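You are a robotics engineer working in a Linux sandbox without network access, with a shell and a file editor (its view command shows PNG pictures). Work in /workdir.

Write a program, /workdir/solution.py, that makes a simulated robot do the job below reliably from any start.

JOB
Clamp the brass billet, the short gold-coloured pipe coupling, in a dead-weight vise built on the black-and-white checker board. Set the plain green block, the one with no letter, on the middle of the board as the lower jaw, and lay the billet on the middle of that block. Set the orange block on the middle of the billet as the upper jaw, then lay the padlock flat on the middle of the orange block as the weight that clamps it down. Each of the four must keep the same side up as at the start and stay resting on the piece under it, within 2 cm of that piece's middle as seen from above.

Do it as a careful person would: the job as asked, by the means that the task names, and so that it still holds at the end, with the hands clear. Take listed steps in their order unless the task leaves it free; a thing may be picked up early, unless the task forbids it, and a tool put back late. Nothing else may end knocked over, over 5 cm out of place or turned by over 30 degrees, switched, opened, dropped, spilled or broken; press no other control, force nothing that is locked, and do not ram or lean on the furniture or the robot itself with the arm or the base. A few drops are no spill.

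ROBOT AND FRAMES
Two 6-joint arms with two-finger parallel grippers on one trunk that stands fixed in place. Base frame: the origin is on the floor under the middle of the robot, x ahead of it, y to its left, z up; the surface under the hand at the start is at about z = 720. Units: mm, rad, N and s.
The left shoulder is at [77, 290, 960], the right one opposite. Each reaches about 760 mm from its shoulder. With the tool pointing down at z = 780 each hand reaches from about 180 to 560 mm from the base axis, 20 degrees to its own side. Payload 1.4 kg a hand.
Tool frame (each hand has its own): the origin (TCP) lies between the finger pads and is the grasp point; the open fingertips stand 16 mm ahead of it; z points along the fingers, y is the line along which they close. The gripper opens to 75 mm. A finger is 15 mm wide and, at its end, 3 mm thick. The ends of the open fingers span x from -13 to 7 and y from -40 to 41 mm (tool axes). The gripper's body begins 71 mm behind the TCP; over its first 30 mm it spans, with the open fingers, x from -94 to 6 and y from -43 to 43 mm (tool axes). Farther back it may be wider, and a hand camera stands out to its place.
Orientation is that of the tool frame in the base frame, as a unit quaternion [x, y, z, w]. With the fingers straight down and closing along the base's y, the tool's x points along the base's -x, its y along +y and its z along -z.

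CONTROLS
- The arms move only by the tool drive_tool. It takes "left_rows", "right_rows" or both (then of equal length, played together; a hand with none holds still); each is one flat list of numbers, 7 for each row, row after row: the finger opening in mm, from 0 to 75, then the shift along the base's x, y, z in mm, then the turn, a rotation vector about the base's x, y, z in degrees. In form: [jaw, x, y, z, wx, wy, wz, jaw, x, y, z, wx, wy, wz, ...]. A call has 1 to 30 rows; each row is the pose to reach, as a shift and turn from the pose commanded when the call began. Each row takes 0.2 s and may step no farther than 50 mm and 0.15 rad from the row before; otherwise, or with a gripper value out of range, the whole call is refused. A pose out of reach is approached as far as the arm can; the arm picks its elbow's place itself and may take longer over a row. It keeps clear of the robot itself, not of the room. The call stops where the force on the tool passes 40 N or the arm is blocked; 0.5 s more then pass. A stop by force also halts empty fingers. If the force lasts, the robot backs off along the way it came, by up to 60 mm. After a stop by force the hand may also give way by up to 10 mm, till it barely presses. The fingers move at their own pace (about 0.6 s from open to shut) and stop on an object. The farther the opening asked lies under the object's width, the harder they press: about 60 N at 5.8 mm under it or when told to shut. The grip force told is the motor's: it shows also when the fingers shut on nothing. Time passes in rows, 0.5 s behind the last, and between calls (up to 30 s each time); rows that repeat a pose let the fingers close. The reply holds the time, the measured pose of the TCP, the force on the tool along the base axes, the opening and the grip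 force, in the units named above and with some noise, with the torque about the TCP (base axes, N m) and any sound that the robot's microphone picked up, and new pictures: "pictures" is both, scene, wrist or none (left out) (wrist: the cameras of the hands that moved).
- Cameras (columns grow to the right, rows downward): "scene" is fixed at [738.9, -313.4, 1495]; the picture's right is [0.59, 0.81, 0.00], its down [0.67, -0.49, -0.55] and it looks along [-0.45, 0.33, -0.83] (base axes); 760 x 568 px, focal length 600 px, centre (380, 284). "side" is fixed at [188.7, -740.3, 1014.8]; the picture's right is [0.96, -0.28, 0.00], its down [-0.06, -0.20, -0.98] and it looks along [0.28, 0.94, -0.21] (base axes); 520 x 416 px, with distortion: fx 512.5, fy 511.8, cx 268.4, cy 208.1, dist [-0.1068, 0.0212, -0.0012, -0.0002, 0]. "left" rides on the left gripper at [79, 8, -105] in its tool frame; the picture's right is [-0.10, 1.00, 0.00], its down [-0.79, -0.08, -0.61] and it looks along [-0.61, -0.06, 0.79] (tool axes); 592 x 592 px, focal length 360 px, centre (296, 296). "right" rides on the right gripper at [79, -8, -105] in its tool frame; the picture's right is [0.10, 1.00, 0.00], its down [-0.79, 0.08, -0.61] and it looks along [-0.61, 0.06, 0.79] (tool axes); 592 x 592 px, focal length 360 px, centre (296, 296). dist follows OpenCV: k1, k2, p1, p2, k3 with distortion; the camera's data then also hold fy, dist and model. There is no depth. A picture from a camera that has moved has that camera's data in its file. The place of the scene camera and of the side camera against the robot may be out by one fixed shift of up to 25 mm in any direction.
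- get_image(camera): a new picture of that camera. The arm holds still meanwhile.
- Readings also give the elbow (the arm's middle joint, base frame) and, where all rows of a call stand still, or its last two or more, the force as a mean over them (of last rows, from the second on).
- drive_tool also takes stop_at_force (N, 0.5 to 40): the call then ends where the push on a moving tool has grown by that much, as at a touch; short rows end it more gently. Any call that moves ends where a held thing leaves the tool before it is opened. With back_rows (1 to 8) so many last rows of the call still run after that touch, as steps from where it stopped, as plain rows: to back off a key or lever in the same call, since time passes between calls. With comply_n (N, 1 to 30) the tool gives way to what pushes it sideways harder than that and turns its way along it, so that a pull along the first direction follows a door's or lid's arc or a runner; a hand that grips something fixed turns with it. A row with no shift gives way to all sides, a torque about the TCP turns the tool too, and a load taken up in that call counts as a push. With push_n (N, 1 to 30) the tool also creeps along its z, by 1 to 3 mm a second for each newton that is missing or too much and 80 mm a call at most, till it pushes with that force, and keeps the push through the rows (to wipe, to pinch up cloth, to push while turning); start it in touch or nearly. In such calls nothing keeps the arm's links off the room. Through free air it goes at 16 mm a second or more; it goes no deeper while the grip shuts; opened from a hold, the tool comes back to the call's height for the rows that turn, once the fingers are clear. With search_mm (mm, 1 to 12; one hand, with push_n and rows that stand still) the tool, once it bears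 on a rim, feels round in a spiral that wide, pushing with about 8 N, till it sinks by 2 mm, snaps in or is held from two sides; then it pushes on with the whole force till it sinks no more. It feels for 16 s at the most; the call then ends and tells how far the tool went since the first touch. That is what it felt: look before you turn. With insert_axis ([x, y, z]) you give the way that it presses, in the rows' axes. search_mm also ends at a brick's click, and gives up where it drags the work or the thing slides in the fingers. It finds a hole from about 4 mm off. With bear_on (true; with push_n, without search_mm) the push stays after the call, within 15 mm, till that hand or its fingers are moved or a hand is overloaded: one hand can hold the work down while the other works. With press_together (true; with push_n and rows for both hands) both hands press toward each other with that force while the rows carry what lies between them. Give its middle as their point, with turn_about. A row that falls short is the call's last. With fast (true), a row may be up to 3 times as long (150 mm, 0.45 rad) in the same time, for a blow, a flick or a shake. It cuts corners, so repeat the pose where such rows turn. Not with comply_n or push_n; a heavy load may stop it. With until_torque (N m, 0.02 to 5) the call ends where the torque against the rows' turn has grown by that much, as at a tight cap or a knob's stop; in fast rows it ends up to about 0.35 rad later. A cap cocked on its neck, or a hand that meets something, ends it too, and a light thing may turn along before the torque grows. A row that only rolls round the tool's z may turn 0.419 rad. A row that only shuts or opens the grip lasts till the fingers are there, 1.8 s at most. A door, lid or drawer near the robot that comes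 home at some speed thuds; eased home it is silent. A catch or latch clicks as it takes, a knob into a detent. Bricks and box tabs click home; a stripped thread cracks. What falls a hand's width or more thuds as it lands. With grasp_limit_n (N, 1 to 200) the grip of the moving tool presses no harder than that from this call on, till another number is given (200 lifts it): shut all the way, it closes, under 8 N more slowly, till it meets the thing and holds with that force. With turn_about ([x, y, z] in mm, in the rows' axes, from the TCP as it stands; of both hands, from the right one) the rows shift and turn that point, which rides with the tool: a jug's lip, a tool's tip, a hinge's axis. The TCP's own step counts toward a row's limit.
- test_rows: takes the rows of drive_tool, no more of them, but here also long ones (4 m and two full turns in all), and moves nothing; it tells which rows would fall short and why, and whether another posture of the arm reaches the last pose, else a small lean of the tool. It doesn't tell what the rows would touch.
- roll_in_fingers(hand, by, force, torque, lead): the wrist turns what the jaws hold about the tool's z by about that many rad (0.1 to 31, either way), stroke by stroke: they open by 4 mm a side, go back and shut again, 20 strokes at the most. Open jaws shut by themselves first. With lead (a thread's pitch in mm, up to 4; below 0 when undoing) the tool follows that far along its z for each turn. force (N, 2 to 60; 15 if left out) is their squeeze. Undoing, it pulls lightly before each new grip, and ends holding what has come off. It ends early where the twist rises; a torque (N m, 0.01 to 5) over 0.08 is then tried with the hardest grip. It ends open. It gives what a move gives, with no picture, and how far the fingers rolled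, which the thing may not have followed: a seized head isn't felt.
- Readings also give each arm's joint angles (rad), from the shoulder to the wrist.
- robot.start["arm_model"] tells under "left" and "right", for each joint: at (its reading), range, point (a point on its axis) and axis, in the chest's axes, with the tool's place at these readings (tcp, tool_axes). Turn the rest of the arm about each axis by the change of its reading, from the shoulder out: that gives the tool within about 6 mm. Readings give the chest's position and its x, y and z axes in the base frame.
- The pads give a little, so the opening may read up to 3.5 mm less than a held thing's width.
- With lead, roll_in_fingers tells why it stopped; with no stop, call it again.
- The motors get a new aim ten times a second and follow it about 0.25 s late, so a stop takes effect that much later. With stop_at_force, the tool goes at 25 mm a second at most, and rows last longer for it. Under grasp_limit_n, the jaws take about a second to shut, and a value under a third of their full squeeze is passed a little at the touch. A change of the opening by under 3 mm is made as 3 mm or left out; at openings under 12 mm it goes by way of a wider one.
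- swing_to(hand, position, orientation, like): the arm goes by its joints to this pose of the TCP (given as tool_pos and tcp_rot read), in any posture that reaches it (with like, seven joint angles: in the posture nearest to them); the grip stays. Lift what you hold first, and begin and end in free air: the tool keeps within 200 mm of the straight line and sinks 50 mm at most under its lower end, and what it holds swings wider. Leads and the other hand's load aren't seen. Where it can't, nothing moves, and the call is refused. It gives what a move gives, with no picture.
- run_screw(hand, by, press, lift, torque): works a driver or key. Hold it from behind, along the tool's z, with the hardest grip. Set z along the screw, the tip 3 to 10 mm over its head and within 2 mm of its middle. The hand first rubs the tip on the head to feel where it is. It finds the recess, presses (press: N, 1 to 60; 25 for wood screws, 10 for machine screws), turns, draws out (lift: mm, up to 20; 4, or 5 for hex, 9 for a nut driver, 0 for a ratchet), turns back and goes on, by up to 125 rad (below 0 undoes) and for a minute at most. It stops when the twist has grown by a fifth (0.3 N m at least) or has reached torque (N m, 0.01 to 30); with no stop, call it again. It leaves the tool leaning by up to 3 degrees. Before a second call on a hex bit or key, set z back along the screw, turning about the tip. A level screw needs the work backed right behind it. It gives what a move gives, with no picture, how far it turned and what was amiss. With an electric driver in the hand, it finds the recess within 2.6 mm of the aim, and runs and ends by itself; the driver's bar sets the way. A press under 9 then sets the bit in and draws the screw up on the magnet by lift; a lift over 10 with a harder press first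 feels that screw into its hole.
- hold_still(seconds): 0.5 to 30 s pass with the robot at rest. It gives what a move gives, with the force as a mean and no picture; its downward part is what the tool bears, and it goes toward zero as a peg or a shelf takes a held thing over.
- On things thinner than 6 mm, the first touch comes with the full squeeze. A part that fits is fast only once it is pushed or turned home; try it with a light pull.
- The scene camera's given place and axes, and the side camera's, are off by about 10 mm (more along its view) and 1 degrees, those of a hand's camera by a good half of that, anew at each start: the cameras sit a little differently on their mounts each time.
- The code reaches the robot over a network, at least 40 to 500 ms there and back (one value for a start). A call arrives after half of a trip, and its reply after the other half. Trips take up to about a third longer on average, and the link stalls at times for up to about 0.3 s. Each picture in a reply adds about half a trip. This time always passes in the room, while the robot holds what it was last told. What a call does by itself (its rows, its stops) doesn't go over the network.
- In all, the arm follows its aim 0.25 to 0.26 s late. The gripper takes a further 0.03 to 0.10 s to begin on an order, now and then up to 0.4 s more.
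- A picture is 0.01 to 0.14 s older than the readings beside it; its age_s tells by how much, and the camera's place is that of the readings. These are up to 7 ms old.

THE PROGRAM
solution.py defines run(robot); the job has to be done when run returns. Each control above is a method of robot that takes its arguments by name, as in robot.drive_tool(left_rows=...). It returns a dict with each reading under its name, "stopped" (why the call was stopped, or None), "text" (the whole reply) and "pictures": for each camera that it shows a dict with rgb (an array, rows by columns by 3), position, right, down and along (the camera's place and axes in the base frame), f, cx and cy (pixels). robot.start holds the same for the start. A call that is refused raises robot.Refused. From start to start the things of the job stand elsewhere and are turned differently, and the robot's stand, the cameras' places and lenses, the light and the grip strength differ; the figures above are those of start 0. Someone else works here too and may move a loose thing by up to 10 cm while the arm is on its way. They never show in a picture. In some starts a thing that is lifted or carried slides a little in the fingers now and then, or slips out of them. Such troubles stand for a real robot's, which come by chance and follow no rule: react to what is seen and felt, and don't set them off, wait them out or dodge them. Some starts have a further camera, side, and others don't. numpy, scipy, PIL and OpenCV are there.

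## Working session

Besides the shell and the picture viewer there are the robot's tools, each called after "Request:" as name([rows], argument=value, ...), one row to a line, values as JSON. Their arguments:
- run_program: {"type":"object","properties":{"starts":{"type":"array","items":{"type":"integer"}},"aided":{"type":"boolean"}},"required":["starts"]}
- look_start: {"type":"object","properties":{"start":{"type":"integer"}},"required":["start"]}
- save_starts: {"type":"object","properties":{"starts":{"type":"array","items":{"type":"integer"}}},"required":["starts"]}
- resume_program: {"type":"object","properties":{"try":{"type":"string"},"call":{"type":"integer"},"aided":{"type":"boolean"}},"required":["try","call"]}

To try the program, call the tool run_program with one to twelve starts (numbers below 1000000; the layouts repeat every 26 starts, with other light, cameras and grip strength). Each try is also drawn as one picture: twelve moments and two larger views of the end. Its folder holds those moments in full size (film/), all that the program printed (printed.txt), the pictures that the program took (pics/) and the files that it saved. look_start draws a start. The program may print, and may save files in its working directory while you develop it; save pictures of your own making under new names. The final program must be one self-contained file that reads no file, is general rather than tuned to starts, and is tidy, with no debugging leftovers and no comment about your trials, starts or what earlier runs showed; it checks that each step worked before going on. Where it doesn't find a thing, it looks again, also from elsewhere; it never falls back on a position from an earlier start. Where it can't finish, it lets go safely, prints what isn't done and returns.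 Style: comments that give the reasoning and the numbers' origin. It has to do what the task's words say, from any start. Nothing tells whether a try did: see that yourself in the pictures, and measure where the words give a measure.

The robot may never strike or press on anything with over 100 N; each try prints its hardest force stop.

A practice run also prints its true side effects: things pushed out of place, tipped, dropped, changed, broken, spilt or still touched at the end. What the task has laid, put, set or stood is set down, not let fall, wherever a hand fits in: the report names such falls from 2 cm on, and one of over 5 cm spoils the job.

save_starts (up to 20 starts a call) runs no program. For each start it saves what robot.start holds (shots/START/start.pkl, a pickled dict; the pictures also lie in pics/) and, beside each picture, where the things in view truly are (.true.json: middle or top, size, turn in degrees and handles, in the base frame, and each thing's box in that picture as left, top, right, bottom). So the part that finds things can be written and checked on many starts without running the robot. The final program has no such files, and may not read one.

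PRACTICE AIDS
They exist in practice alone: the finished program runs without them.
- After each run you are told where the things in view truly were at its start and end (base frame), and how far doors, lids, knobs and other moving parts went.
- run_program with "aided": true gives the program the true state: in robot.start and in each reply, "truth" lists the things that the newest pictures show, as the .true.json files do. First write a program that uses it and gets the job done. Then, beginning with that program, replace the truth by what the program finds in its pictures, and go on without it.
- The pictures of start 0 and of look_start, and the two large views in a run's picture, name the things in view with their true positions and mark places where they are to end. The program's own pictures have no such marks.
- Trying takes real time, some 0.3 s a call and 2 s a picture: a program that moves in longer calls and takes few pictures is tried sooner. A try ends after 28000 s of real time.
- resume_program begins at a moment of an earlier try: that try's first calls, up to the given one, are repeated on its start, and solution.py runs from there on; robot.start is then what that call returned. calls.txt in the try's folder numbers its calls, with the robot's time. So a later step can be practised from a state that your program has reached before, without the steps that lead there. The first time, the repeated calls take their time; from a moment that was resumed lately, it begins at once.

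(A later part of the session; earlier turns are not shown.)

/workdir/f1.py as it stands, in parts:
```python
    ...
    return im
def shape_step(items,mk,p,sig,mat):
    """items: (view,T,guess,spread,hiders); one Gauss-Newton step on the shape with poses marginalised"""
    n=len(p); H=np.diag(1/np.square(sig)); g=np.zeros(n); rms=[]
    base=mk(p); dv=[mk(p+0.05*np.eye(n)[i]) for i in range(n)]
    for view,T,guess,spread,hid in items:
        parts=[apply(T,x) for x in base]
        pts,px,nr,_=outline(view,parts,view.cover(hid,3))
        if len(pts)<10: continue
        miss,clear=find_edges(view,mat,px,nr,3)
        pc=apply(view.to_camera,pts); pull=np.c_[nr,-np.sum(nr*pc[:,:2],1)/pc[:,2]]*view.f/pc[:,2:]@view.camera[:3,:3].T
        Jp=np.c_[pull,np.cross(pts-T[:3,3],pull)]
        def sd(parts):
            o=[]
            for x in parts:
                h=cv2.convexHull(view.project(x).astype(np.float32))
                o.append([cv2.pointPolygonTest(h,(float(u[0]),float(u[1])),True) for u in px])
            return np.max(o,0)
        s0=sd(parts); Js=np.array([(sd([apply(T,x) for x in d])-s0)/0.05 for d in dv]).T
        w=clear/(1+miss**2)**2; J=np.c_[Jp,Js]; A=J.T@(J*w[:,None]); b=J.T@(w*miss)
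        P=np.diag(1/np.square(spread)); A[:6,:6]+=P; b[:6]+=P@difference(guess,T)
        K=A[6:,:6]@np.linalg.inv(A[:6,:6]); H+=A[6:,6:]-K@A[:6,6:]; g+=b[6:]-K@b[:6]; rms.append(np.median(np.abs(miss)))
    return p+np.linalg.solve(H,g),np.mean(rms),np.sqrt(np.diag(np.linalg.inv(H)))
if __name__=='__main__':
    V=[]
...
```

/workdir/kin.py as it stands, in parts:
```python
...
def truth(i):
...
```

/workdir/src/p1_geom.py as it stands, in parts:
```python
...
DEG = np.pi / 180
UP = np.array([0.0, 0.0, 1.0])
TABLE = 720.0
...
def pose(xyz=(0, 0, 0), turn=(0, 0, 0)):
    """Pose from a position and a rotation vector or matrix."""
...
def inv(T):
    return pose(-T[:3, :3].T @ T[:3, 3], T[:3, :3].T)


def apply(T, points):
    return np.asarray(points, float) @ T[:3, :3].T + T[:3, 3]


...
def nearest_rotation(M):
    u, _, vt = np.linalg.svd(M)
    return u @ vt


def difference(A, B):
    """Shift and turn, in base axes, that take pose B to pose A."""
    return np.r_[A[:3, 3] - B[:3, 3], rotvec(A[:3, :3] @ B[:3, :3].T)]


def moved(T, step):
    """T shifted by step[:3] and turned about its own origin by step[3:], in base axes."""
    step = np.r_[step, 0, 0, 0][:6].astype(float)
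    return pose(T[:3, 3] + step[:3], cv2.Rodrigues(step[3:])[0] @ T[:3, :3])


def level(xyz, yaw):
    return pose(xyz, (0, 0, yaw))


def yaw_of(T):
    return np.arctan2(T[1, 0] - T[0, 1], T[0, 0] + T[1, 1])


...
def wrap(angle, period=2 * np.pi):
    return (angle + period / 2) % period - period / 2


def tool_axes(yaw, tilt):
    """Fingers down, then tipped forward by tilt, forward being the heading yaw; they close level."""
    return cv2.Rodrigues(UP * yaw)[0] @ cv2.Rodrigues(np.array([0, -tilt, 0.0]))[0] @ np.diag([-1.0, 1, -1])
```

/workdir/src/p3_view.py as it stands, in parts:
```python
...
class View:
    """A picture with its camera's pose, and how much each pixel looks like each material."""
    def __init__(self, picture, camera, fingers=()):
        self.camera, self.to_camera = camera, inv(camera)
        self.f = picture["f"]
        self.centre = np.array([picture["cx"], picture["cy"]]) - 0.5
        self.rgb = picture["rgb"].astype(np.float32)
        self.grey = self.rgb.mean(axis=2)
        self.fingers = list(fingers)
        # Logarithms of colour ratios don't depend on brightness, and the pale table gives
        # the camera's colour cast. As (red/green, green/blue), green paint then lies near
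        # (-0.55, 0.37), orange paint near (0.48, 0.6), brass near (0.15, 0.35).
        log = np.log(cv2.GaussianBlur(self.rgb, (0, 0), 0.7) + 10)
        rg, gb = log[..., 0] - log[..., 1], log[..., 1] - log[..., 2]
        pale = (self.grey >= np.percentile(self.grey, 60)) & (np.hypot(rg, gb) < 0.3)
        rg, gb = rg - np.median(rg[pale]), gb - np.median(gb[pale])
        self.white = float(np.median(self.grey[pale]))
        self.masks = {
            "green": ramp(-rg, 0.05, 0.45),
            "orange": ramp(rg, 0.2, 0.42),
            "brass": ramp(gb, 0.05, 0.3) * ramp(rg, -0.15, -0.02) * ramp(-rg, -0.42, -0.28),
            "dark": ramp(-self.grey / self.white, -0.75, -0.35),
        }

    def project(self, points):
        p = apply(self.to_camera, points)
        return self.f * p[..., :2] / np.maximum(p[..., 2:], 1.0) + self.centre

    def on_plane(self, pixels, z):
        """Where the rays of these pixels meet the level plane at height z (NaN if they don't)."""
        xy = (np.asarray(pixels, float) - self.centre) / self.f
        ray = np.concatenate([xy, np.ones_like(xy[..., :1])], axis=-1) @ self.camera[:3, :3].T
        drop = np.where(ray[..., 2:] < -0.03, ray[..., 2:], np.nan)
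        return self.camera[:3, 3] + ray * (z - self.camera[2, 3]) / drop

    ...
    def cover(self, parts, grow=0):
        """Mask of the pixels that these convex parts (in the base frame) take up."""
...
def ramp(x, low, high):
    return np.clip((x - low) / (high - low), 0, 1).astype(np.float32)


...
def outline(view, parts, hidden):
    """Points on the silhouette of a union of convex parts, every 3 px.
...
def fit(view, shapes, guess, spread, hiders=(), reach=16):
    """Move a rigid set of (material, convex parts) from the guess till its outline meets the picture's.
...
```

```bash
cd /workdir; cat > src/p2_shapes.py <<'E'

# ---------------------------------------------------------------- shapes (unions of convex parts)

def rounded_box(size, corner, edge):
    """Box about the origin, its upright edges rounded by corner and the others by edge."""
    x, y, z = np.array(size) / 2
    points = []
    for a, b in itertools.product(np.linspace(0, np.pi / 2, 5), np.linspace(0, np.pi / 2, 4)):
        r = corner - edge + edge * np.cos(b)
        points.append([x - corner + r * np.cos(a), y - corner + r * np.sin(a), z - edge + edge * np.sin(b)])
    return np.concatenate([np.array(points) * s for s in itertools.product((-1, 1), repeat=3)])


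def box_corners(low, high):
    return np.array(list(itertools.product(*zip(low, high))), float)


def finger_parts(opening):
    """Tip and root of both fingers in the tool frame, measured in the hand cameras' pictures."""
    knee = [[6.5, 7.7, -11.5], [6.5, 0, -11.5], [-4.5, 0, 16]]
    tip = np.array(knee + [[6.5, 0, 16], [6.5, 2.7, 16], [-3, 2.7, 16]])
    root = np.array(knee + [[6.5, 25.9, -55], [6.5, 0, -55], [-64, 0, -55]])
    return [(part + [0, opening / 2, 0]) * [1, side, 1] for side in (1, -1) for part in (tip, root)]


# What the hand camera sees of the fingers' bases and the gripper's body.
PALM = box_corners((-94, -70, -100), (8, 70, -50))

E
cat > src/p4_arm.py <<'E'

# ---------------------------------------------------------------- one arm

class Trouble(Exception):
    """A step did not work; the caller looks again and tries anew."""


class Arm:
    """Kinematics and motion of one arm. All poses are true ones, not those that the motors read."""

    JOINTS = [0, 1, 3, 4, 5, 6]   # the third of the seven listed joints is fixed

    def __init__(self, robot, side):
        self.robot, self.side = robot, side
        model, chest = robot.start["arm_model"][side], np.array(robot.start["chest position"])
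        self.zero = np.array(model["at"])[self.JOINTS]
        self.limits = np.array(model["range"])[self.JOINTS].T
        self.points = np.array(model["point"])[self.JOINTS] + chest
        self.axes = np.array(model["axis"])[self.JOINTS]
        self.axes /= np.linalg.norm(self.axes, axis=1)[:, None]
        self.tool_at_zero = pose(model["tcp"] + chest, nearest_rotation(np.array(model["tool_axes"]).T))
        self.base = self.points[0, :2]
        self.errors = np.zeros(9)   # six joint offsets, and the sag of the three joints that bear the arm
        # Each joint stops short of its command by a bias and, against its motion, a lag of
        # about half a degree. A Kalman filter for each joint keeps learning both.
        self.friction = np.c_[np.zeros(6), np.array([0.3, 0.65, 0.6, 0.5, 0.3, 0.4]) * DEG]
        self.doubt = np.tile(np.eye(2) * (0.3 * DEG) ** 2, (6, 1, 1))
        self.lead = np.zeros(6)
        self.jaw = 75.0
        self.read(robot.start)
        self.command = self.reading
        self.mount = inv(self.reading) @ camera_pose(robot.start["pictures"][side])

    def chain(self, q):
        """The tool's pose, and a point on each joint's axis and its direction."""
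        R, t, points, axes = np.eye(3), np.zeros(3), [], []
        for point, axis, angle in zip(self.points, self.axes, q - self.zero):
            points.append(R @ point + t)
            axes.append(R @ axis)
            R = R @ cv2.Rodrigues(axis * angle)[0]
            t = points[-1] - R @ point
        return pose(t, R) @ self.tool_at_zero, np.array(points), np.array(axes)

    def solve(self, T, q):
        """Joint angles for the tool pose T, by damped Newton steps from q; None if out of reach."""
        for _ in range(30):
            now, points, axes = self.chain(q)
            turn = cv2.Rodrigues(T[:3, :3] @ now[:3, :3].T)[0][:, 0]
            miss = np.r_[T[:3, 3] - now[:3, 3], 200 * turn]
            if miss @ miss < 1e-3:
                return q
            J = np.vstack([np.cross(axes, now[:3, 3] - points).T, 200 * axes.T])
            step = np.linalg.solve(J.T @ J + 20 * np.eye(6), J.T @ miss)
            q = np.clip(q + step * min(1.0, 0.5 / np.abs(step).max()), *self.limits)
        return None

    def heading(self, point):
        return np.arctan2(point[1] - self.base[1], point[0] - self.base[0])

    def posture(self, T):
        """Joint angles for T, or None where they would lie at a joint's end or the elbow is near straight."""
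        if np.linalg.norm(apply(T, [-43, 0, -166]) - self.points[1]) > 620:
            return None
        turn = self.heading(apply(T, [-43, 0, -166])) * self.axes[0, 2]
        q = self.solve(T, np.array([turn, 0.7, 1.4, 0.7, np.pi / 2, 0.0]))
        if q is None:
            return None
        read = q - self.error(q, self.errors)
        roomy = np.all((read > self.limits[0] + 0.05) & (read < self.limits[1] - 0.05))
        # The elbow is straight at 0.24 rad; near that, friction's dead band grows large at the tool.
        return q if roomy and min(q[2], read[2]) > 0.55 else None

    def error(self, q, errors):
        """True minus read joint angles. The sag goes with the tool's lever about the joint."""
        T, points, axes = self.chain(q)
        lever = np.sum(np.cross(UP, T[:3, 3] - points[1:4]) * axes[1:4], axis=1) / 500
        return errors[:6] + np.r_[0, errors[6:] * lever, 0, 0]

    def true_pose(self, q, errors):
        return self.chain(q + self.error(q, errors))[0]

    def read(self, reply):
        self.reading = pose(reply[self.side + "_tool_pos"], Rotation.from_quat(reply[self.side + "_tcp_rot"]).as_matrix())
        q = np.array(reply[self.side + "_joint angles"])[self.JOINTS]
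        finer = self.solve(self.reading, q)
        self.q = q if finer is None else finer
        self.opening = reply[self.side + "_opening"]
        self.grip_force = reply[self.side + "_finger_force"]

    @property
    def tool(self):
        return self.true_pose(self.q, self.errors)

    def drive(self, commands, jaws):
        """Send poses in the motors' terms, 30 rows to a call. Tells whether all were run through."""
        for k in range(0, len(commands), 30):
            rows = []
            for T, jaw in zip(commands[k:k + 30], jaws[k:k + 30]):
                step = difference(T, self.command)
                rows += [float(x) for x in (jaw, *step[:3], *step[3:] / DEG)]
            reply = self.robot.drive_tool(**{self.side + "_rows": rows}, pictures="none")
            self.read(reply)
            self.command, self.jaw = T, jaw
            if reply["stopped"] or "out of reach" in reply["text"]:
                self.command, self.lead = self.reading, np.zeros(6)
                self.expect_new_load()
                return False
        return True

    def expect_new_load(self):
        self.doubt[:, 0, 0] += (0.5 * DEG) ** 2

    def follow(self, path, pace=28.0, learn=True):
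        """Move through these poses at up to pace mm a row, each joint led by its friction's lag."""
        q = self.q + self.error(self.q, self.errors)
        commands = []
        for T in timed([self.tool] + list(path), pace):
            ahead = self.solve(T, q)
            if ahead is None:
                raise Trouble("a pose is out of reach")
            # The lead changes sides once a joint has to turn back by 0.1 degrees.
            self.lead = np.clip(self.lead + (ahead - q) / (0.05 * DEG), -1, 1)
            q = ahead
            aim = q - self.error(q, self.errors) + self.friction[:, 0] + self.friction[:, 1] * self.lead
            commands.append(self.chain(aim)[0])
        commands = within_row_limits([self.command] + commands) + commands[-1:]
        if not self.drive(commands, [self.jaw] * len(commands)):
            raise Trouble(f"the {self.side} arm was stopped")
        if learn:
            self.learn_friction(aim - self.q)

    def learn_friction(self, shortfall):
        for j in np.flatnonzero(np.abs(self.lead) == 1):
            h = np.array([1, self.lead[j]])
            P = self.doubt[j] + np.diag([0.06 * DEG, 0.03 * DEG]) ** 2
            gain = P @ h / (h @ P @ h + (0.08 * DEG) ** 2)
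            self.friction[j] += gain * np.clip(shortfall[j] - h @ self.friction[j], -DEG, DEG)
            self.friction[j, 1] = np.clip(self.friction[j, 1], 0.05 * DEG, 2 * DEG)
            self.doubt[j] = P - np.outer(gain, h @ P)

    def settle(self, T, tolerance=1.0):
        """Creep to T until the readings agree with it."""
        for _ in range(4):
            if np.linalg.norm(self.tool[:3, 3] - T[:3, 3]) <= tolerance:
                break
            self.follow([T], pace=6)

    def set_jaw(self, *openings):
        """Go through these openings, a row each, and wait for the fingers."""
        jaws = list(openings) + [openings[-1]] * 2
        if not self.drive([self.command] * len(jaws), jaws):
            raise Trouble(f"the {self.side} gripper was stopped")

    def look(self):
        picture = self.robot.get_image(camera=self.side)
        self.read(picture)
        return self.view(picture["pictures"][self.side])

    def view(self, picture):
        T = self.tool
        return View(picture, T @ self.mount, [apply(T, part) for part in finger_parts(self.opening) + [PALM]])

    def find_mount(self, pictures):
        """Correct the camera's place on the hand (some 5 mm off) by the open fingers' outline."""
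        fits = [fit(View(picture, self.mount), [("dark", finger_parts(75.0))], np.eye(4),
                    [5, 5, 5] + [0.5 * DEG] * 3, [PALM + [4, 0, 8]], reach=40) for picture in pictures]
        steps = [difference(f.T, np.eye(4)) for f in fits if f.match > 0.7]
        if not steps:
            raise Trouble(f"the {self.side} camera does not show its fingers clearly")
        self.mount = inv(moved(np.eye(4), np.median(steps, axis=0))) @ self.mount


def camera_pose(picture):
    return pose(picture["position"], nearest_rotation(np.array([picture[k] for k in ("right", "down", "along")]).T))


def between(A, B, share):
    return moved(A, difference(B, A) * share)


def span(A, B):
    """Length of a move in mm; a radian counts as 300 mm, which is the ratio of a row's limits."""
    step = difference(B, A)
    return max(np.linalg.norm(step[:3]), 300 * np.linalg.norm(step[3:]))


def timed(path, pace):
    """One pose a row along the path, starting and ending slowly so that the soft arm doesn't swing."""
    run = np.r_[0, np.cumsum([span(A, B) + 1e-6 for A, B in zip(path, path[1:])])]
    for count in itertools.count(1):
        k = np.arange(count)
        speeds = np.minimum(pace, np.minimum(5 * 2.0 ** np.minimum(k, 5), 1.5 * 2.0 ** np.minimum(k[::-1], 5)))
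        if speeds.sum() >= run[-1]:
            break
    places = np.interp(np.cumsum(speeds) / speeds.sum() * run[-1], run, np.arange(len(path)))
    legs = np.minimum(places.astype(int), len(path) - 2)
    return [between(path[leg], path[leg + 1], place - leg) for leg, place in zip(legs, places)]


def within_row_limits(poses):
    """The poses after the first, with more put in where a step would be too long for a row."""
    rows = []
    for A, B in zip(poses, poses[1:]):
        count = int(span(A, B) // 42) + 1
        rows += [between(A, B, (k + 1) / count) for k in range(count)]
    return rows

E
cat > src/p5_board.py <<'E'

# ---------------------------------------------------------------- the board, and calibration on it

BOARD_SIZE = np.array([130.0, 100.0, 10.0])
BOARD_TOP = TABLE + BOARD_SIZE[2]
# Inner corners of the 8 x 6 squares of 14 mm that its label names. The pattern's middle is within
# 3 mm of the board's, and is taken for it.
BOARD_CORNERS = np.array([[14.0 * x, 14.0 * y, 0] for y in range(-2, 3) for x in range(-3, 4)])


def board_roughly(view):
    """Middle of the densest cluster of checker corners (saddles of brightness) on the table, or None."""
    g = cv2.GaussianBlur(view.grey / view.white, (0, 0), 1.6)
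    saddle = cv2.Sobel(g, -1, 1, 1) ** 2 - cv2.Sobel(g, -1, 2, 0) * cv2.Sobel(g, -1, 0, 2)
    coloured = np.maximum.reduce([view.masks[m] for m in ("green", "orange", "brass")]) > 0.6
    barred = cv2.dilate(coloured.astype(np.uint8), np.ones((5, 5), np.uint8)) | view.cover(view.fingers, 12)
    peaks = (saddle == cv2.dilate(saddle, np.ones((5, 5), np.uint8))) & (saddle > 0.008) & (barred == 0)
    spots = view.on_plane(np.argwhere(peaks)[:, ::-1], BOARD_TOP)
    spots = spots[in_work_area(spots)]
    if len(spots) < 12:
        return None
    near = np.linalg.norm(spots[:, None] - spots, axis=2) < 55
    best = near[near.sum(axis=1).argmax()]
    if best.sum() < 12:
        return None
    return spots[np.linalg.norm(spots - spots[best].mean(axis=0), axis=1) < 70].mean(axis=0)


def in_work_area(points):
    """Whether points lie where either hand could get at them."""
    return (points[..., 0] > 230) & (points[..., 0] < 720) & (np.abs(points[..., 1]) < 480)


def board_in_camera(view):
    """Pose of the pattern's middle in the camera's frame, z out of its face; None unless all of it shows."""
    big = cv2.resize(view.grey.astype(np.uint8), None, fx=2, fy=2, interpolation=cv2.INTER_CUBIC)
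    found, corners = cv2.findChessboardCornersSB(big, (7, 5), flags=cv2.CALIB_CB_ACCURACY)
    if not found:
        return None
    corners = (corners.reshape(-1, 2) + 0.5) / 2 - 0.5
    K = np.array([[view.f, 0, view.centre[0]], [0, view.f, view.centre[1]], [0, 0, 1]])
    _, turn, shift = cv2.solvePnP(BOARD_CORNERS, corners, K, None, flags=cv2.SOLVEPNP_IPPE)
    _, turn, shift = cv2.solvePnP(BOARD_CORNERS, corners, K, None, turn, shift, True)
    if np.abs(cv2.projectPoints(BOARD_CORNERS, turn, shift, K, None)[0][:, 0] - corners).max() > 1.0:
        return None
    T = pose(shift[:, 0], turn[:, 0])
    return T if T[:3, 2] @ T[:3, 3] < 0 else T @ pose(turn=(np.pi, 0, 0))


def fit_arm_errors(arms, sights):
    """Joint errors that make all sights (arm, read angles, board in camera) show one level board.

    Gives each arm's errors, the board's pose, and each sight's misfit in standard deviations.
    """
    def misfits(x):
        board, out = level([x[0], x[1], BOARD_TOP], x[2]), []
        for arm, q, seen in sights:
            k = 3 + 12 * arms.index(arm)
            T = arm.true_pose(q, x[k:k + 9]) @ arm.mount @ pose(turn=x[k + 9:k + 12]) @ seen
            # The joints' play leaves about 1 mm and 0.2 degrees. The pattern looks alike half turned.
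            out.append(np.r_[T[:3, 3] - board[:3, 3], np.r_[T[:2, 2], wrap(yaw_of(T) - x[2], np.pi)] / (0.2 * DEG)])
        return np.array(out)

    arm, q, seen = sights[0]
    first = arm.tool_at(q) @ arm.mount @ seen
    spread = np.tile(np.r_[[2.5] * 6, [1.0] * 3, [0.3] * 3] * DEG, len(arms))
    x = least_squares(lambda x: np.r_[misfits(x).ravel(), x[3:] / spread],
                      np.r_[first[:2, 3], yaw_of(first), 0 * spread], x_scale=np.r_[10, 10, DEG, spread]).x
    return x[3:].reshape(-1, 12), level([x[0], x[1], BOARD_TOP], x[2]), np.sqrt(np.mean(misfits(x) ** 2, axis=1))


def aimed(arm, point, yaw, elevation, distance, off_tool=16 * DEG):
    """Tool pose whose camera sees the point from this heading, elevation and distance.

    The line of sight is off_tool from the tool's z: 16 degrees is well clear of the fingertips (at 31).
    """
    T = pose(turn=tool_axes(yaw, np.pi / 2 - elevation - off_tool))
    sight = np.r_[np.cos(elevation) * np.array([np.cos(yaw), np.sin(yaw)]), -np.sin(elevation)]
    return moved(T, np.asarray(point) - distance * sight - apply(T, arm.mount[:3, 3]))

E
sed -i 's/arm.tool_at(q) @ arm.mount/arm.true_pose(q, arm.errors) @ arm.mount/' src/p5_board.py
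cat > src/rec.py <<'E'

import pickle as _pickle
class Recorder:
    """Development only: keeps every reply."""
    def __init__(self, robot):
        self._r = robot; self.start = robot.start; self.Refused = robot.Refused; self.log = [("start", {}, robot.start)]
    def __getattr__(self, name):
        def call(**kw):
            reply = getattr(self._r, name)(**kw)
            self.log.append((name, kw, reply))
            return reply
        return call
    def save(self): _pickle.dump(self.log, open("log.pkl", "wb"))
def note(*a):
    with np.printoptions(suppress=True, precision=2, linewidth=200): print(*a, file=open("out.txt", "a"))
def true_things(reply):
    T = {}
    for t in reply.get("truth", []):
        n = t["name"]
        if n == "toy block": n = {(50, 50, 40): "green", (50, 50, 30): "orange"}.get(tuple(t["size"]), n)
        T[{"checker board": "board", "brass coupling": "billet"}.get(n, n)] = t
    return T
E
cat > exp3_body.py <<'E'
def run(robot):
    robot=Recorder(robot); keep=[]
    try:
        arms=[Arm(robot,s) for s in('right','left')]
        p=robot.start['pictures']['scene']; b=board_roughly(View(p,camera_pose(p))); note('rough',b,true_things(robot.start)['board'])
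        if b is None: b=np.array(true_things(robot.start)['board']['centre'])
        park=lambda a: pose([240,a.base[1]*1.25,960],tool_axes(0,10*DEG))
        sights=[]
        arms[1].follow([park(arms[1])])
        for a in arms:
            C=[]
            for dy,el,D in itertools.product((-35,-18,0,18,35),(40,50,60,70),(260,320,400)):
                T=aimed(a,b,a.heading(b)+dy*DEG,el*DEG,D); q=a.posture(T)
                if q is not None and T[2,3]>900 and T[0,3]>280: C.append((T,q))
            S=[C[np.argmin([np.linalg.norm(q-np.mean([c[1] for c in C],0)) for T,q in C])]]
            while len(S)<6: S.append(max(C,key=lambda c:min(np.linalg.norm(c[1]-s[1]) for s in S)))
            S.sort(key=lambda s:s[1][5]); pics=[]
            for T,q in S:
                a.follow([T]); v=a.look(); pics.append(robot.log[-1][2]['pictures'][a.side]); B=board_in_camera(v)
                note(a.side,len(C),T[:3,3],'err',difference(a.tool,T)*[1,1,1,57,57,57],B is not None,a.friction.T.ravel()/DEG,robot.log[-1][2]['t'])
                if B is not None: sights.append((a,a.q,B))
            m=a.mount; a.find_mount(pics); note('mount',difference(a.mount,m)*[1,1,1,57,57,57])
            T=pose([440,a.base[1]*0.55,1040],tool_axes(0,30*DEG)); a.follow([T]); a.look(); keep.append(('survey',a.side,a.q,len(robot.log)-1))
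            a.follow([park(a)])
        E,board,mis=fit_arm_errors(arms,sights); note(E/DEG,board[:3,3],yaw_of(board)/DEG,mis)
        for a,e in zip(arms,E): a.errors=e[:9]; a.mount=a.mount@pose(turn=e[9:])
        for a,names in zip(arms,(('billet','padlock'),('green','orange'))):
            for n in names:
                c=np.array(true_things(robot.log[-1][2]).get(n,true_things(robot.start)[n])['centre'])
                for dy,el,D in [(-35,45,190),(0,55,190),(35,45,190),(0,32,180)]:
                    T=aimed(a,c,a.heading(c)+dy*DEG,el*DEG,D,22*DEG)
                    if a.posture(T) is None or T[0,3]>515: continue
                    a.follow([T]); e0=difference(a.tool,T)[:3]; a.settle(T,0.7); a.look(); note(n,e0,difference(a.tool,T)[:3],robot.log[-1][2]['t']); keep.append((n,a.side,a.q,len(robot.log)-1))
            a.follow([moved(a.tool,[-20,0,100]),park(a)])
        A={a.side:a for a in arms}
        _pickle.dump([(n,s,A[s].true_pose(q,A[s].errors),A[s].mount,robot.log[i][2],board) for n,s,q,i in keep],open('keep.pkl','wb'))
    finally: robot.save()
E
cat src/p1_geom.py src/p2_shapes.py src/p3_view.py src/p4_arm.py src/p5_board.py src/rec.py exp3_body.py > solution.py
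cat > lib.py <<'E'
import glob as _g
for _f in sorted(_g.glob('/workdir/src/p*.py'))+['/workdir/src/rec.py']: exec(compile(open(_f).read(),_f,'exec'))
import pickle, json, sys
np.set_printoptions(suppress=True,linewidth=200,precision=2)
def start(i): return pickle.load(open(f'/workdir/shots/{i}/start.pkl','rb'))
from kin import truth
def draw(view,parts,hidden=None,im=None,k=3,col=(255,0,0)):
    if im is None: im=cv2.resize(view.rgb.astype(np.uint8),None,fx=k,fy=k,interpolation=cv2.INTER_CUBIC)
    _,px,_,_=outline(view,parts,view.cover([]) if hidden is None else hidden)
    for u in px: cv2.circle(im,tuple(int(x) for x in np.round((u+.5)*k-.5)),1,col,-1)
    return im
E
python3 -c "
from lib import *
o=[]
for i in range(40):
    p=start(i)['pictures']['scene']; b=board_roughly(View(p,camera_pose(p)))
    o.append(None if b is None else int(np.linalg.norm((b-truth(i)['board']['centre'])[:2])))
print(o)
"
```

```text
[9, 23, 18, 13, 26, 16, 18, 39, 13, 10, 17, 18, 27, 30, 18, 17, 35, 12, 23, 29, 2, 24, 37, 43, 24, 22, 21, 17, 37, 19, 25, 34, 39, 26, 24, 44, 40, 28, 31, 32]
```

Request:
run_program(starts=[7,12,18,9], aided=true)

```text
start 7: the program crashed; ended at 8 s after 3 calls; force stops 0; side effects: none; picture: runs/005_start7/film.png
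truly, at the start (base frame, mm): toy block middle [393.0, 123.0, 740.0], turned -28.0 degrees; checker board middle [580.0, 5.0, 725.0], turned -148.0 degrees; brass coupling middle [435.0, -10.0, 734.0], turned -90.0 degrees; toy block middle [557.0, 161.0, 735.0], turned -28.0 degrees; padlock middle [393.0, -199.0, 727.0], turned -90.0 degrees
truly, at the end (base frame, mm): toy block middle [393.0, 123.0, 740.0], turned -28.0 degrees; checker board middle [580.0, 5.0, 725.0], turned -148.0 degrees; brass coupling middle [435.0, -10.0, 734.0], turned -90.0 degrees; toy block middle [557.0, 161.0, 735.0], turned -28.0 degrees; padlock middle [393.0, -199.0, 727.0], turned -90.0 degrees
Traceback (most recent call last):
  File "solution.py", line 584, in run
    a.follow([T]); v=a.look(); pics.append(robot.log[-1][2]['pictures'][a.side]); B=board_in_camera(v)
                     ~~~~~~^^
  File "solution.py", line 412, in look
    self.read(picture)
    ~~~~~~~~~^^^^^^^^^
  File "solution.py", line 339, in read
    self.reading = pose(reply[self.side + "_tool_pos"], Rotation.from_quat(reply[self.side + "_tcp_rot"]).as_matrix())
                        ~~~~~^^^^^^^^^^^^^^^^^^^^^^^^^
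KeyError: 'right_tool_pos'

start 12: the program crashed; ended at 8 s after 3 calls; force stops 0; side effects: none; picture: runs/005_start12/film.png
truly, at the start (base frame, mm): toy block middle [389.0, 88.0, 740.0], turned 87.0 degrees; checker board middle [584.0, -89.0, 725.0], turned -101.0 degrees; brass coupling middle [490.0, -20.0, 734.0], turned -90.0 degrees; toy block middle [594.0, 133.0, 735.0], turned -169.0 degrees; padlock middle [419.0, -189.0, 727.0], turned -90.0 degrees
truly, at the end (base frame, mm): toy block middle [389.0, 88.0, 740.0], turned 87.0 degrees; checker board middle [584.0, -89.0, 725.0], turned -101.0 degrees; brass coupling middle [490.0, -20.0, 734.0], turned -90.0 degrees; toy block middle [594.0, 133.0, 735.0], turned -169.0 degrees; padlock middle [419.0, -189.0, 727.0], turned -90.0 degrees
Traceback (most recent call last):
  File "solution.py", line 584, in run
    a.follow([T]); v=a.look(); pics.append(robot.log[-1][2]['pictures'][a.side]); B=board_in_camera(v)
                     ~~~~~~^^
  File "solution.py", line 412, in look
    self.read(picture)
    ~~~~~~~~~^^^^^^^^^
  File "solution.py", line 339, in read
    self.reading = pose(reply[self.side + "_tool_pos"], Rotation.from_quat(reply[self.side + "_tcp_rot"]).as_matrix())
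                        ~~~~~^^^^^^^^^^^^^^^^^^^^^^^^^
KeyError: 'right_tool_pos'

start 18: the program crashed; ended at 8 s after 3 calls; force stops 0; side effects: none; picture: runs/005_start18/film.png
truly, at the start (base frame, mm): toy block middle [408.0, 98.0, 740.0], turned -46.0 degrees; checker board middle [556.0, -114.0, 725.0], turned 6.0 degrees; brass coupling middle [434.0, 13.0, 734.0], turned -90.0 degrees; toy block middle [594.0, 44.0, 735.0], turned 151.0 degrees; padlock middle [404.0, -203.0, 727.0], turned -90.0 degrees
truly, at the end (base frame, mm): toy block middle [408.0, 98.0, 740.0], turned -46.0 degrees; checker board middle [556.0, -114.0, 725.0], turned 6.0 degrees; brass coupling middle [434.0, 13.0, 734.0], turned -90.0 degrees; toy block middle [594.0, 44.0, 735.0], turned 151.0 degrees; padlock middle [404.0, -203.0, 727.0], turned -90.0 degrees
Traceback (most recent call last):
  File "solution.py", line 584, in run
    a.follow([T]); v=a.look(); pics.append(robot.log[-1][2]['pictures'][a.side]); B=board_in_camera(v)
                     ~~~~~~^^
  File "solution.py", line 412, in look
    self.read(picture)
    ~~~~~~~~~^^^^^^^^^
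  File "solution.py", line 339, in read
    self.reading = pose(reply[self.side + "_tool_pos"], Rotation.from_quat(reply[self.side + "_tcp_rot"]).as_matrix())
                        ~~~~~^^^^^^^^^^^^^^^^^^^^^^^^^
KeyError: 'right_tool_pos'

start 9: the program crashed; ended at 9 s after 3 calls; force stops 0; side effects: none; picture: runs/005_start9/film.png
truly, at the start (base frame, mm): toy block middle [340.0, 122.0, 740.0], turned 98.0 degrees; checker board middle [517.0, -128.0, 725.0], turned 106.0 degrees; brass coupling middle [498.0, -3.0, 734.0], turned -90.0 degrees; toy block middle [415.0, 136.0, 735.0], turned -169.0 degrees; padlock middle [380.0, -183.0, 727.0], turned -90.0 degrees
truly, at the end (base frame, mm): toy block middle [340.0, 122.0, 740.0], turned 98.0 degrees; checker board middle [517.0, -128.0, 725.0], turned 106.0 degrees; brass coupling middle [498.0, -3.0, 734.0], turned -90.0 degrees; toy block middle [415.0, 136.0, 735.0], turned -169.0 degrees; padlock middle [380.0, -183.0, 727.0], turned -90.0 degrees; usb stick middle [783.0, -304.0, 734.0], turned -56.0 degrees
Traceback (most recent call last):
  File "solution.py", line 584, in run
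    a.follow([T]); v=a.look(); pics.append(robot.log[-1][2]['pictures'][a.side]); B=board_in_camera(v)
                     ~~~~~~^^
  File "solution.py", line 412, in look
    self.read(picture)
    ~~~~~~~~~^^^^^^^^^
  File "solution.py", line 339, in read
    self.reading = pose(reply[self.side + "_tool_pos"], Rotation.from_quat(reply[self.side + "_tcp_rot"]).as_matrix())
                        ~~~~~^^^^^^^^^^^^^^^^^^^^^^^^^
KeyError: 'right_tool_pos'
```

```bash
cd /workdir; python3 - <<'E'
s=open('src/p4_arm.py').read()
s=s.replace('''    def look(self):
        picture = self.robot.get_image(camera=self.side)
        self.read(picture)
        return self.view(picture["pictures"][self.side])

    def view(self, picture):
        T = self.tool
''','''    def picture(self):
        """A picture after a still row, so that the arm is at rest and the readings fit it."""
        reply = self.robot.drive_tool(**{self.side + "_rows": [float(self.jaw)] + [0.0] * 6}, pictures="wrist")
        self.read(reply)
        return reply["pictures"][self.side]

    def look(self):
        return self.view(self.picture(), self.q)

    def view(self, picture, q):
        T = self.true_pose(q, self.errors)
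''')
open('src/p4_arm.py','w').write(s)
E
cat src/p1_geom.py src/p2_shapes.py src/p3_view.py src/p4_arm.py src/p5_board.py src/rec.py exp3_body.py > solution.py
```

```text
(no output)
```

Request:
run_program(starts=[7], aided=true)

```text
start 7: the program ran to its end; ended at 177 s after 89 calls; force stops 0; side effects: none; picture: runs/006_start7/film.png
truly, at the start (base frame, mm): toy block middle [393.0, 123.0, 740.0], turned -28.0 degrees; checker board middle [580.0, 5.0, 725.0], turned -148.0 degrees; brass coupling middle [435.0, -10.0, 734.0], turned -90.0 degrees; toy block middle [557.0, 161.0, 735.0], turned -28.0 degrees; padlock middle [393.0, -199.0, 727.0], turned -90.0 degrees
truly, at the end (base frame, mm): toy block middle [393.0, 123.0, 740.0], turned -28.0 degrees; checker board middle [580.0, 5.0, 725.0], turned -148.0 degrees; brass coupling middle [435.0, -10.0, 734.0], turned -90.0 degrees; toy block middle [557.0, 161.0, 735.0], turned -28.0 degrees; padlock middle [393.0, -199.0, 727.0], turned -90.0 degrees
```

```bash
cd /workdir; cut -c1-210 runs/006_start7/out.txt
```

```text
rough [540.88   1.7  730.  ] {'name': 'checker board', 'centre': [580.0, 5.0, 725.0], 'size': [130.0, 100.0, 10.0], 'yaw': -148.0, 'tilt': 0, 'foot_top_z': [720.0, 730.0]}
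right 15 [ 462.55 -163.38  945.11] err [ 0.45 -0.82 -0.21 -0.15  0.2  -0.26] True [ 0.03 -0.09  0.12 -0.12 -0.08 -0.08  0.27  0.57  0.48  0.39  0.38  0.48] 9.0
right 15 [498.15 -79.03 912.26] err [ 0.15  0.83  0.64 -0.03 -0.12 -0.09] True [-0.02 -0.08  0.16 -0.1  -0.14 -0.16  0.22  0.57  0.46  0.4   0.32  0.4 ] 13.2
right 15 [416.02 -67.26 973.54] err [-2.22 -1.84 -1.54 -0.11  0.55  0.06] True [ 0.04 -0.   -0.08 -0.18 -0.03 -0.11  0.26  0.49  0.23  0.36  0.38  0.43] 17.9
right 15 [382.03 -88.59 945.11] err [ 0.47  0.49  0.59 -0.09 -0.26 -0.24] True [-0.02 -0.   -0.05 -0.14 -0.2  -0.2   0.23  0.5   0.25  0.32  0.32  0.39] 21.6
right 15 [450.41  14.24 912.26] err [-0.11  0.36  1.34  0.29 -0.13  0.37] True [-0.01  0.18 -0.25  0.04 -0.09 -0.05  0.23  0.62  0.39  0.43  0.35  0.44] 26.3
right 15 [358.97  18.85 945.11] err [ 2.23  3.35 -0.71  0.29  0.17 -0.02] True [ 0.03 -0.17  0.17 -0.    0.05 -0.07  0.25  0.81  0.62  0.46  0.39  0.43] 30.4
mount [-0.36  1.12  6.83  0.28  0.27 -0.4 ]
left 15 [462.31 166.08 944.14] err [-1.21 -0.98  0.06 -0.09  0.49 -0.08] True [-0.    0.01  0.08 -0.09 -0.02  0.    0.22  0.46  0.36  0.05  0.35  0.38] 45.5
left 15 [498.32  82.1  911.22] err [-0.02 -0.6   0.98 -0.07 -0.5   0.41] True [-0.05  0.25 -0.27  0.26 -0.17 -0.23  0.19  0.6   0.56  0.26  0.21  0.15] 49.5
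left 15 [416.19  70.24 972.5 ] err [-1.59  0.76 -4.6   0.23  0.87 -0.51] True [-0.    0.07 -0.4   0.2   0.03 -0.05  0.21  0.72  0.47  0.23  0.32  0.26] 54.2
left 15 [382.23  91.28 944.14] err [-0.23  0.72  0.36  0.02  0.03 -0.  ] True [ 0.04  0.11 -0.4   0.15  0.05 -0.02  0.22  0.7   0.47  0.27  0.33  0.27] 57.9
left 15 [450.77 -10.8  911.22] err [ 0.23 -0.4   0.08 -0.06 -0.01 -0.18] True [ 0.04  0.1  -0.38  0.18  0.09  0.06  0.22  0.7   0.46  0.29  0.34  0.29] 62.6
left 15 [359.54 -15.92 944.14] err [ 0.96 -1.58 -0.14 -0.43  0.13  0.14] True [ 0.11  0.   -0.25  0.24  0.24  0.    0.24  0.75  0.52  0.26  0.38  0.28] 66.6
mount [-0.42  2.01 -0.33 -0.17  0.34 -0.05]
[[ 0.46 -0.81  0.62 -2.54  1.94  0.38  0.29  0.07  0.22 -0.31  0.02 -0.26]
 [-0.36  1.21 -1.81 -0.44 -0.01  2.1  -0.29  0.37  0.73 -0.25  0.09  0.32]] [590.11   0.46 730.  ] 32.14309193980803 [1.08 0.86 0.42 0.55 0.37 0.88 0.85 0.56 0.74 1.06 0.66 1.16]
billet [0.11 0.81 0.3 ] [0.51 0.28 0.51] 86.5
billet [-0.28  1.41  1.51] [ 0.13  0.52 -0.24] 94.1
billet [-0.57  0.16 -2.96] [ 0.42 -0.16  0.85] 103.2
billet [ 0.14 -0.15  0.98] [ 1.01 -0.08  0.64] 112.0
padlock [-0.76  0.52  0.22] [0.25 0.32 0.01] 119.5
padlock [ 0.36  0.33 -0.7 ] [-0.33 -0.19  0.21] 125.9
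padlock [2.61 0.8  1.31] [-0.26 -0.65  0.18] 131.3
padlock [-0.13  0.12  0.08] [-0.13  0.12  0.08] 135.6
green [-1.18 -2.4  -0.5 ] [-1.85  0.44  0.14] 149.9
green [ 1.45  1.42 -1.01] [-0.56  0.07 -0.32] 157.8
green [-0.72  0.41 -1.37] [-0.15 -0.4  -0.13] 164.4
green [ 0.07 -0.97  0.57] [ 0.47 -0.13  0.28] 172.0
```

Request:
run_program(starts=[12,18,9], aided=true)

```text
start 12: the program ran to its end; ended at 174 s after 91 calls; force stops 0; side effects: none; picture: runs/007_start12/film.png
truly, at the start (base frame, mm): toy block middle [389.0, 88.0, 740.0], turned 87.0 degrees; checker board middle [584.0, -89.0, 725.0], turned -101.0 degrees; brass coupling middle [490.0, -20.0, 734.0], turned -90.0 degrees; toy block middle [594.0, 133.0, 735.0], turned -169.0 degrees; padlock middle [419.0, -189.0, 727.0], turned -90.0 degrees
truly, at the end (base frame, mm): toy block middle [389.0, 88.0, 740.0], turned 87.0 degrees; checker board middle [584.0, -89.0, 725.0], turned -101.0 degrees; brass coupling middle [490.0, -20.0, 734.0], turned -90.0 degrees; toy block middle [594.0, 133.0, 735.0], turned -169.0 degrees; padlock middle [419.0, -189.0, 727.0], turned -90.0 degrees

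start 18: the program ran to its end; ended at 180 s after 89 calls; force stops 0; side effects: none; picture: runs/007_start18/film.png
truly, at the start (base frame, mm): toy block middle [408.0, 98.0, 740.0], turned -46.0 degrees; checker board middle [556.0, -114.0, 725.0], turned 6.0 degrees; brass coupling middle [434.0, 13.0, 734.0], turned -90.0 degrees; toy block middle [594.0, 44.0, 735.0], turned 151.0 degrees; padlock middle [404.0, -203.0, 727.0], turned -90.0 degrees
truly, at the end (base frame, mm): toy block middle [408.0, 98.0, 740.0], turned -46.0 degrees; checker board middle [556.0, -114.0, 725.0], turned 6.0 degrees; brass coupling middle [434.0, 13.0, 734.0], turned -90.0 degrees; toy block middle [594.0, 44.0, 735.0], turned 151.0 degrees; padlock middle [404.0, -203.0, 727.0], turned -90.0 degrees

start 9: the program ran to its end; ended at 217 s after 107 calls; force stops 0; side effects: none; picture: runs/007_start9/film.png
truly, at the start (base frame, mm): toy block middle [340.0, 122.0, 740.0], turned 98.0 degrees; checker board middle [517.0, -128.0, 725.0], turned 106.0 degrees; brass coupling middle [498.0, -3.0, 734.0], turned -90.0 degrees; toy block middle [415.0, 136.0, 735.0], turned -169.0 degrees; padlock middle [380.0, -183.0, 727.0], turned -90.0 degrees
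truly, at the end (base frame, mm): toy block middle [340.0, 122.0, 740.0], turned 98.0 degrees; checker board middle [517.0, -128.0, 725.0], turned 106.0 degrees; brass coupling middle [498.0, -3.0, 734.0], turned -90.0 degrees; toy block middle [415.0, 136.0, 735.0], turned -169.0 degrees; padlock middle [380.0, -183.0, 727.0], turned -90.0 degrees
```

```bash
cd /workdir; grep -h -A1 '^\[\[' runs/007_start*/out.txt | cut -c1-220; cat > a8.py <<'E'
from lib import *
rows=[]
for r in ['006_start7','007_start12','007_start18','007_start9']:
    K=pickle.load(open(f'runs/{r}/keep.pkl','rb'))
    rows.append(np.vstack([cv2.resize(rep['pictures'][s]['rgb'][:400],None,fx=.7,fy=.7,interpolation=cv2.INTER_AREA) for n,s,T,M,rep,b in K if n=='survey']))
cv2.imwrite('viz/a.png',np.hstack(rows)[:,:,::-1])
E
python3 a8.py
```

```text
[[-0.42  0.21  0.24  3.02  0.2  -1.86  0.14 -0.19 -0.26 -0.28 -0.15 -0.18]
 [ 0.34  0.74 -0.6   1.51  0.12 -3.32 -0.29  0.43  0.46 -0.12  0.14  0.35]] [577.   -93.51 730.  ] -101.85078069534353 [1.01 0.6  0.41 0.24 0.62 0.53 0.88 0.46 0.44 0.53 0.31 0.88]
--
[[ 1.46 -0.94  0.76  0.01  0.2  -4.26  0.61  0.22  0.23 -0.12 -0.09 -0.39]
 [-1.23  1.38 -0.65  4.1   0.84 -1.37 -0.14  0.29  0.4  -0.16  0.04  0.41]] [ 548.89 -102.44  730.  ] 7.395370620047113 [0.9  0.86 0.47 0.88 0.58 0.63 1.15 0.54 0.45 0.37 1.13]
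--
[[-0.02 -0.23 -0.48 -1.45 -2.6   1.21  0.29  0.16  0.29 -0.39 -0.2  -0.22]
 [-1.6   0.6   0.11  0.6  -0.42 -2.14 -0.24  0.07  0.08 -0.16 -0.05  0.13]] [ 519.93 -119.78  730.  ] 107.68175183011063 [0.84 0.66 0.57 0.74 0.85 0.7  0.79 0.3  0.4  0.46 0.55 0.36]
```

View /workdir/viz/a.png

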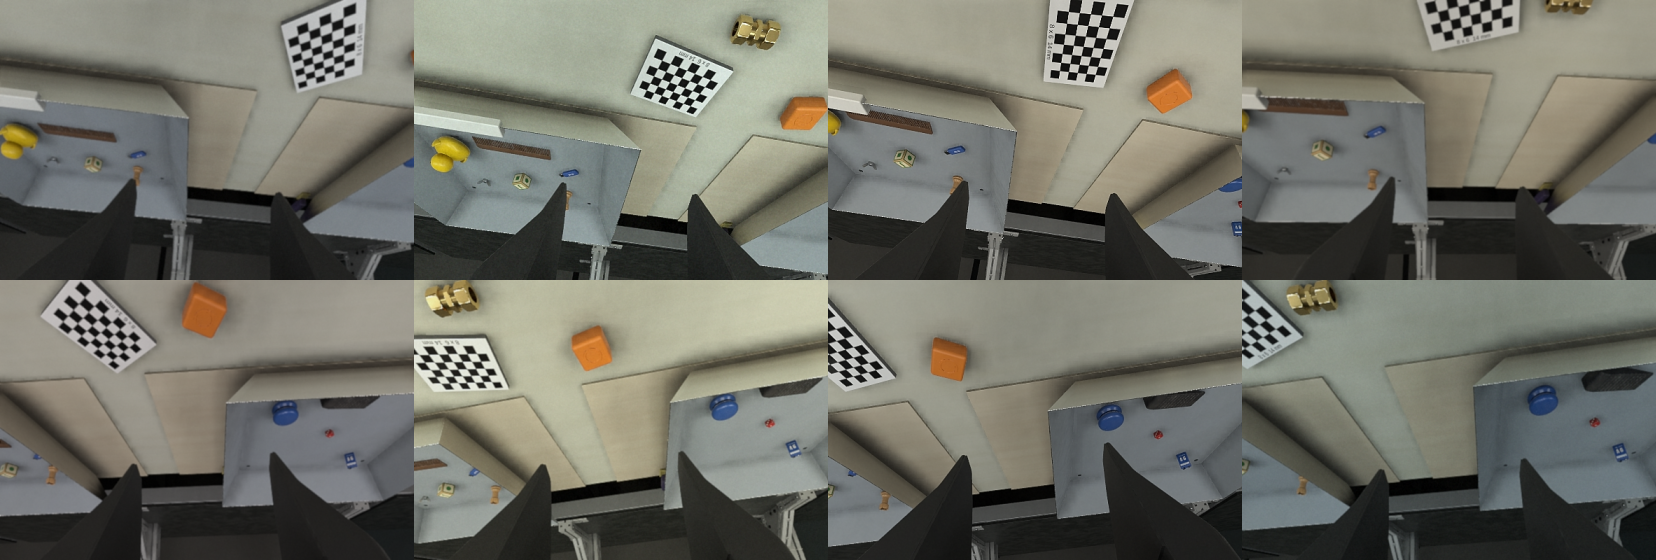

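```bash
cd /workdir; python3 - <<'E'
s=open('src/p3_view.py').read()
s=s.replace('''            "dark": ramp''','''            "bin": ramp(-rg - gb, 0.06, 0.18),
            "dark": ramp''')
open('src/p3_view.py','w').write(s)
E
cat > f2.py <<'E'
from lib import *
import shapes_dev as S
src=open('f1.py').read(); exec(src[src.index('def shape_step'):src.index("if __name__")])
R=['006_start7','007_start12','007_start18','007_start9']
items={}
for r in R:
    st=int(r.split('start')[1]); Tt=truth(st)
    for n,s,T,M,rep,b in pickle.load(open(f'runs/{r}/keep.pkl','rb')):
        if n=='survey': continue
        v=View(rep['pictures'][s],T@M,[apply(T,p) for p in finger_parts(75)+[PALM]])
        t=Tt[n]; dy=wrap(yaw_of(b)-Tt['board']['yaw']*DEG,np.pi)
        G=level(b[:3,3]-[0,0,5],dy)@level(np.array(t['centre'])-Tt['board']['centre'],t['yaw']*DEG)
        G[2,3]=TABLE+t['size'][2]/2
        if n=='padlock': G=G@pose([0,-12.5,0])
        items.setdefault(n,[]).append((st,v,G))
spec={'green':(S.block,[50,40,4,4],[1,1,2,2],'green'),'orange':(S.block,[50,30,4,4],[1,1,2,2],'orange'),
 'billet':(S.billet,[26,10,27,1.3,13,3,24,10.5],[.01,2,1,1,2,2,2,2],'brass'),'padlock':(S.lock,[40,37,15,4,1.5],[.01,2,1,2,1],'brass')}
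ims=[]
for n,(mk,p,sig,mat) in spec.items():
    p=np.array(p,float); spread=np.array([10,10,3,.5*DEG,.5*DEG,5*DEG])
    if n in('green','orange'): sig[0]=.01
    for it in range(5):
        F=[fit(v,[(mat,mk(p))],G,spread,v.fingers,26) for st,v,G in items[n]]
        p,r,sd=shape_step([(v,f.T,G,spread,v.fingers) for (st,v,G),f in zip(items[n],F)],mk,p,sig,mat)
    print(n,p,'sd',sd,'res',round(r,2),'match',np.array([f.match for f in F]))
    for st in(7,12,18,9):
        D=np.array([difference(f.T,G)*[1,1,1,57,57,57] for (s,v,G),f in zip(items[n],F) if s==st])
        if len(D): print('   ',st,len(D),D.mean(0),D.std(0))
    for k in(0,-3):
        st,v,G=items[n][k]; im=draw(v,[apply(F[k].T,x) for x in mk(p)]); c=(v.project(F[k].T[:3,3])*3).astype(int)
        ims.append(im[c[1]-200:c[1]+200,c[0]-210:c[0]+210])
cv2.imwrite('viz/a.png',np.vstack([np.hstack(ims[::2]),np.hstack(ims[1::2])])[:,:,::-1])
E
python3 f2.py
```

```text
green [49.99 39.32  4.98  4.03] sd [0.01 0.3  0.12 0.27] res 0.15 match [1.   1.   0.99 0.99 1.   1.   1.   1.   0.97 1.   0.97 0.99 0.91 0.99 0.98 0.92]
    7 4 [ 2.58  1.57 -3.    0.05 -0.   -0.49] [0.83 0.97 0.29 0.1  0.07 0.29]
    12 4 [-1.22 -0.34 -2.43  0.04  0.14 -0.27] [0.54 0.59 0.26 0.05 0.17 0.26]
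    18 4 [ 1.35 -1.84 -2.84  0.06 -0.03 -0.29] [0.42 0.28 0.71 0.11 0.1  0.23]
    9 4 [ 4.69  2.55 -3.57  0.17  0.09 -0.19] [0.36 0.92 0.45 0.18 0.19 0.31]
orange [50.   29.77  5.44  4.99] sd [0.01 0.59 0.24 0.52] res 0.17 match [0.9  1.   1.   0.87]
    9 4 [ 4.73  3.32 -3.    0.11  0.09  0.14] [0.18 0.63 0.19 0.05 0.11 0.21]
billet [26.   10.71 27.51  2.05 13.76  3.36 24.61 10.57] sd [0.01 0.1  0.09 0.15 0.15 0.11 0.15 0.07] res 0.97 match [0.94 0.55 0.7  0.57 0.83 0.64 0.62 0.56 0.91 0.6  0.52 0.47 0.96 0.5  0.64 0.54]
    7 4 [ 0.5   4.41 -1.69  0.01 -0.03 -0.53] [0.57 0.64 0.43 0.06 0.02 0.51]
    12 4 [-3.21  2.12 -0.55  0.04  0.01 -0.47] [0.78 0.76 0.58 0.06 0.09 0.42]
    18 4 [ 0.56 -0.11 -0.42  0.05  0.02 -0.78] [0.3  0.97 0.47 0.06 0.08 0.34]
    9 4 [ 7.12  4.52 -0.23  0.   -0.04 -1.21] [0.33 1.06 0.64 0.07 0.04 0.87]
padlock [39.99 35.9  15.72  4.36  2.03] sd [0.01 0.1  0.4  0.15 0.34] res 0.28 match [0.87 0.77 0.91 0.86 0.9  0.61 0.92 0.89 0.92 0.84 0.95 0.92 0.88 0.89 0.95 0.97]
    7 4 [-0.77  3.31 -4.08 -0.01  0.06 -0.63] [1.18 1.51 0.58 0.05 0.09 0.19]
    12 4 [-1.4  -0.6  -2.32  0.06  0.01  0.11] [4.01 0.78 2.51 0.05 0.06 0.21]
    18 4 [-0.15 -2.55 -1.7   0.03  0.01 -0.41] [0.22 0.89 0.21 0.06 0.04 0.12]
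    9 4 [ 3.63  3.9  -2.32 -0.02  0.08 -0.59] [0.7  1.71 0.57 0.08 0.21 0.14]
```

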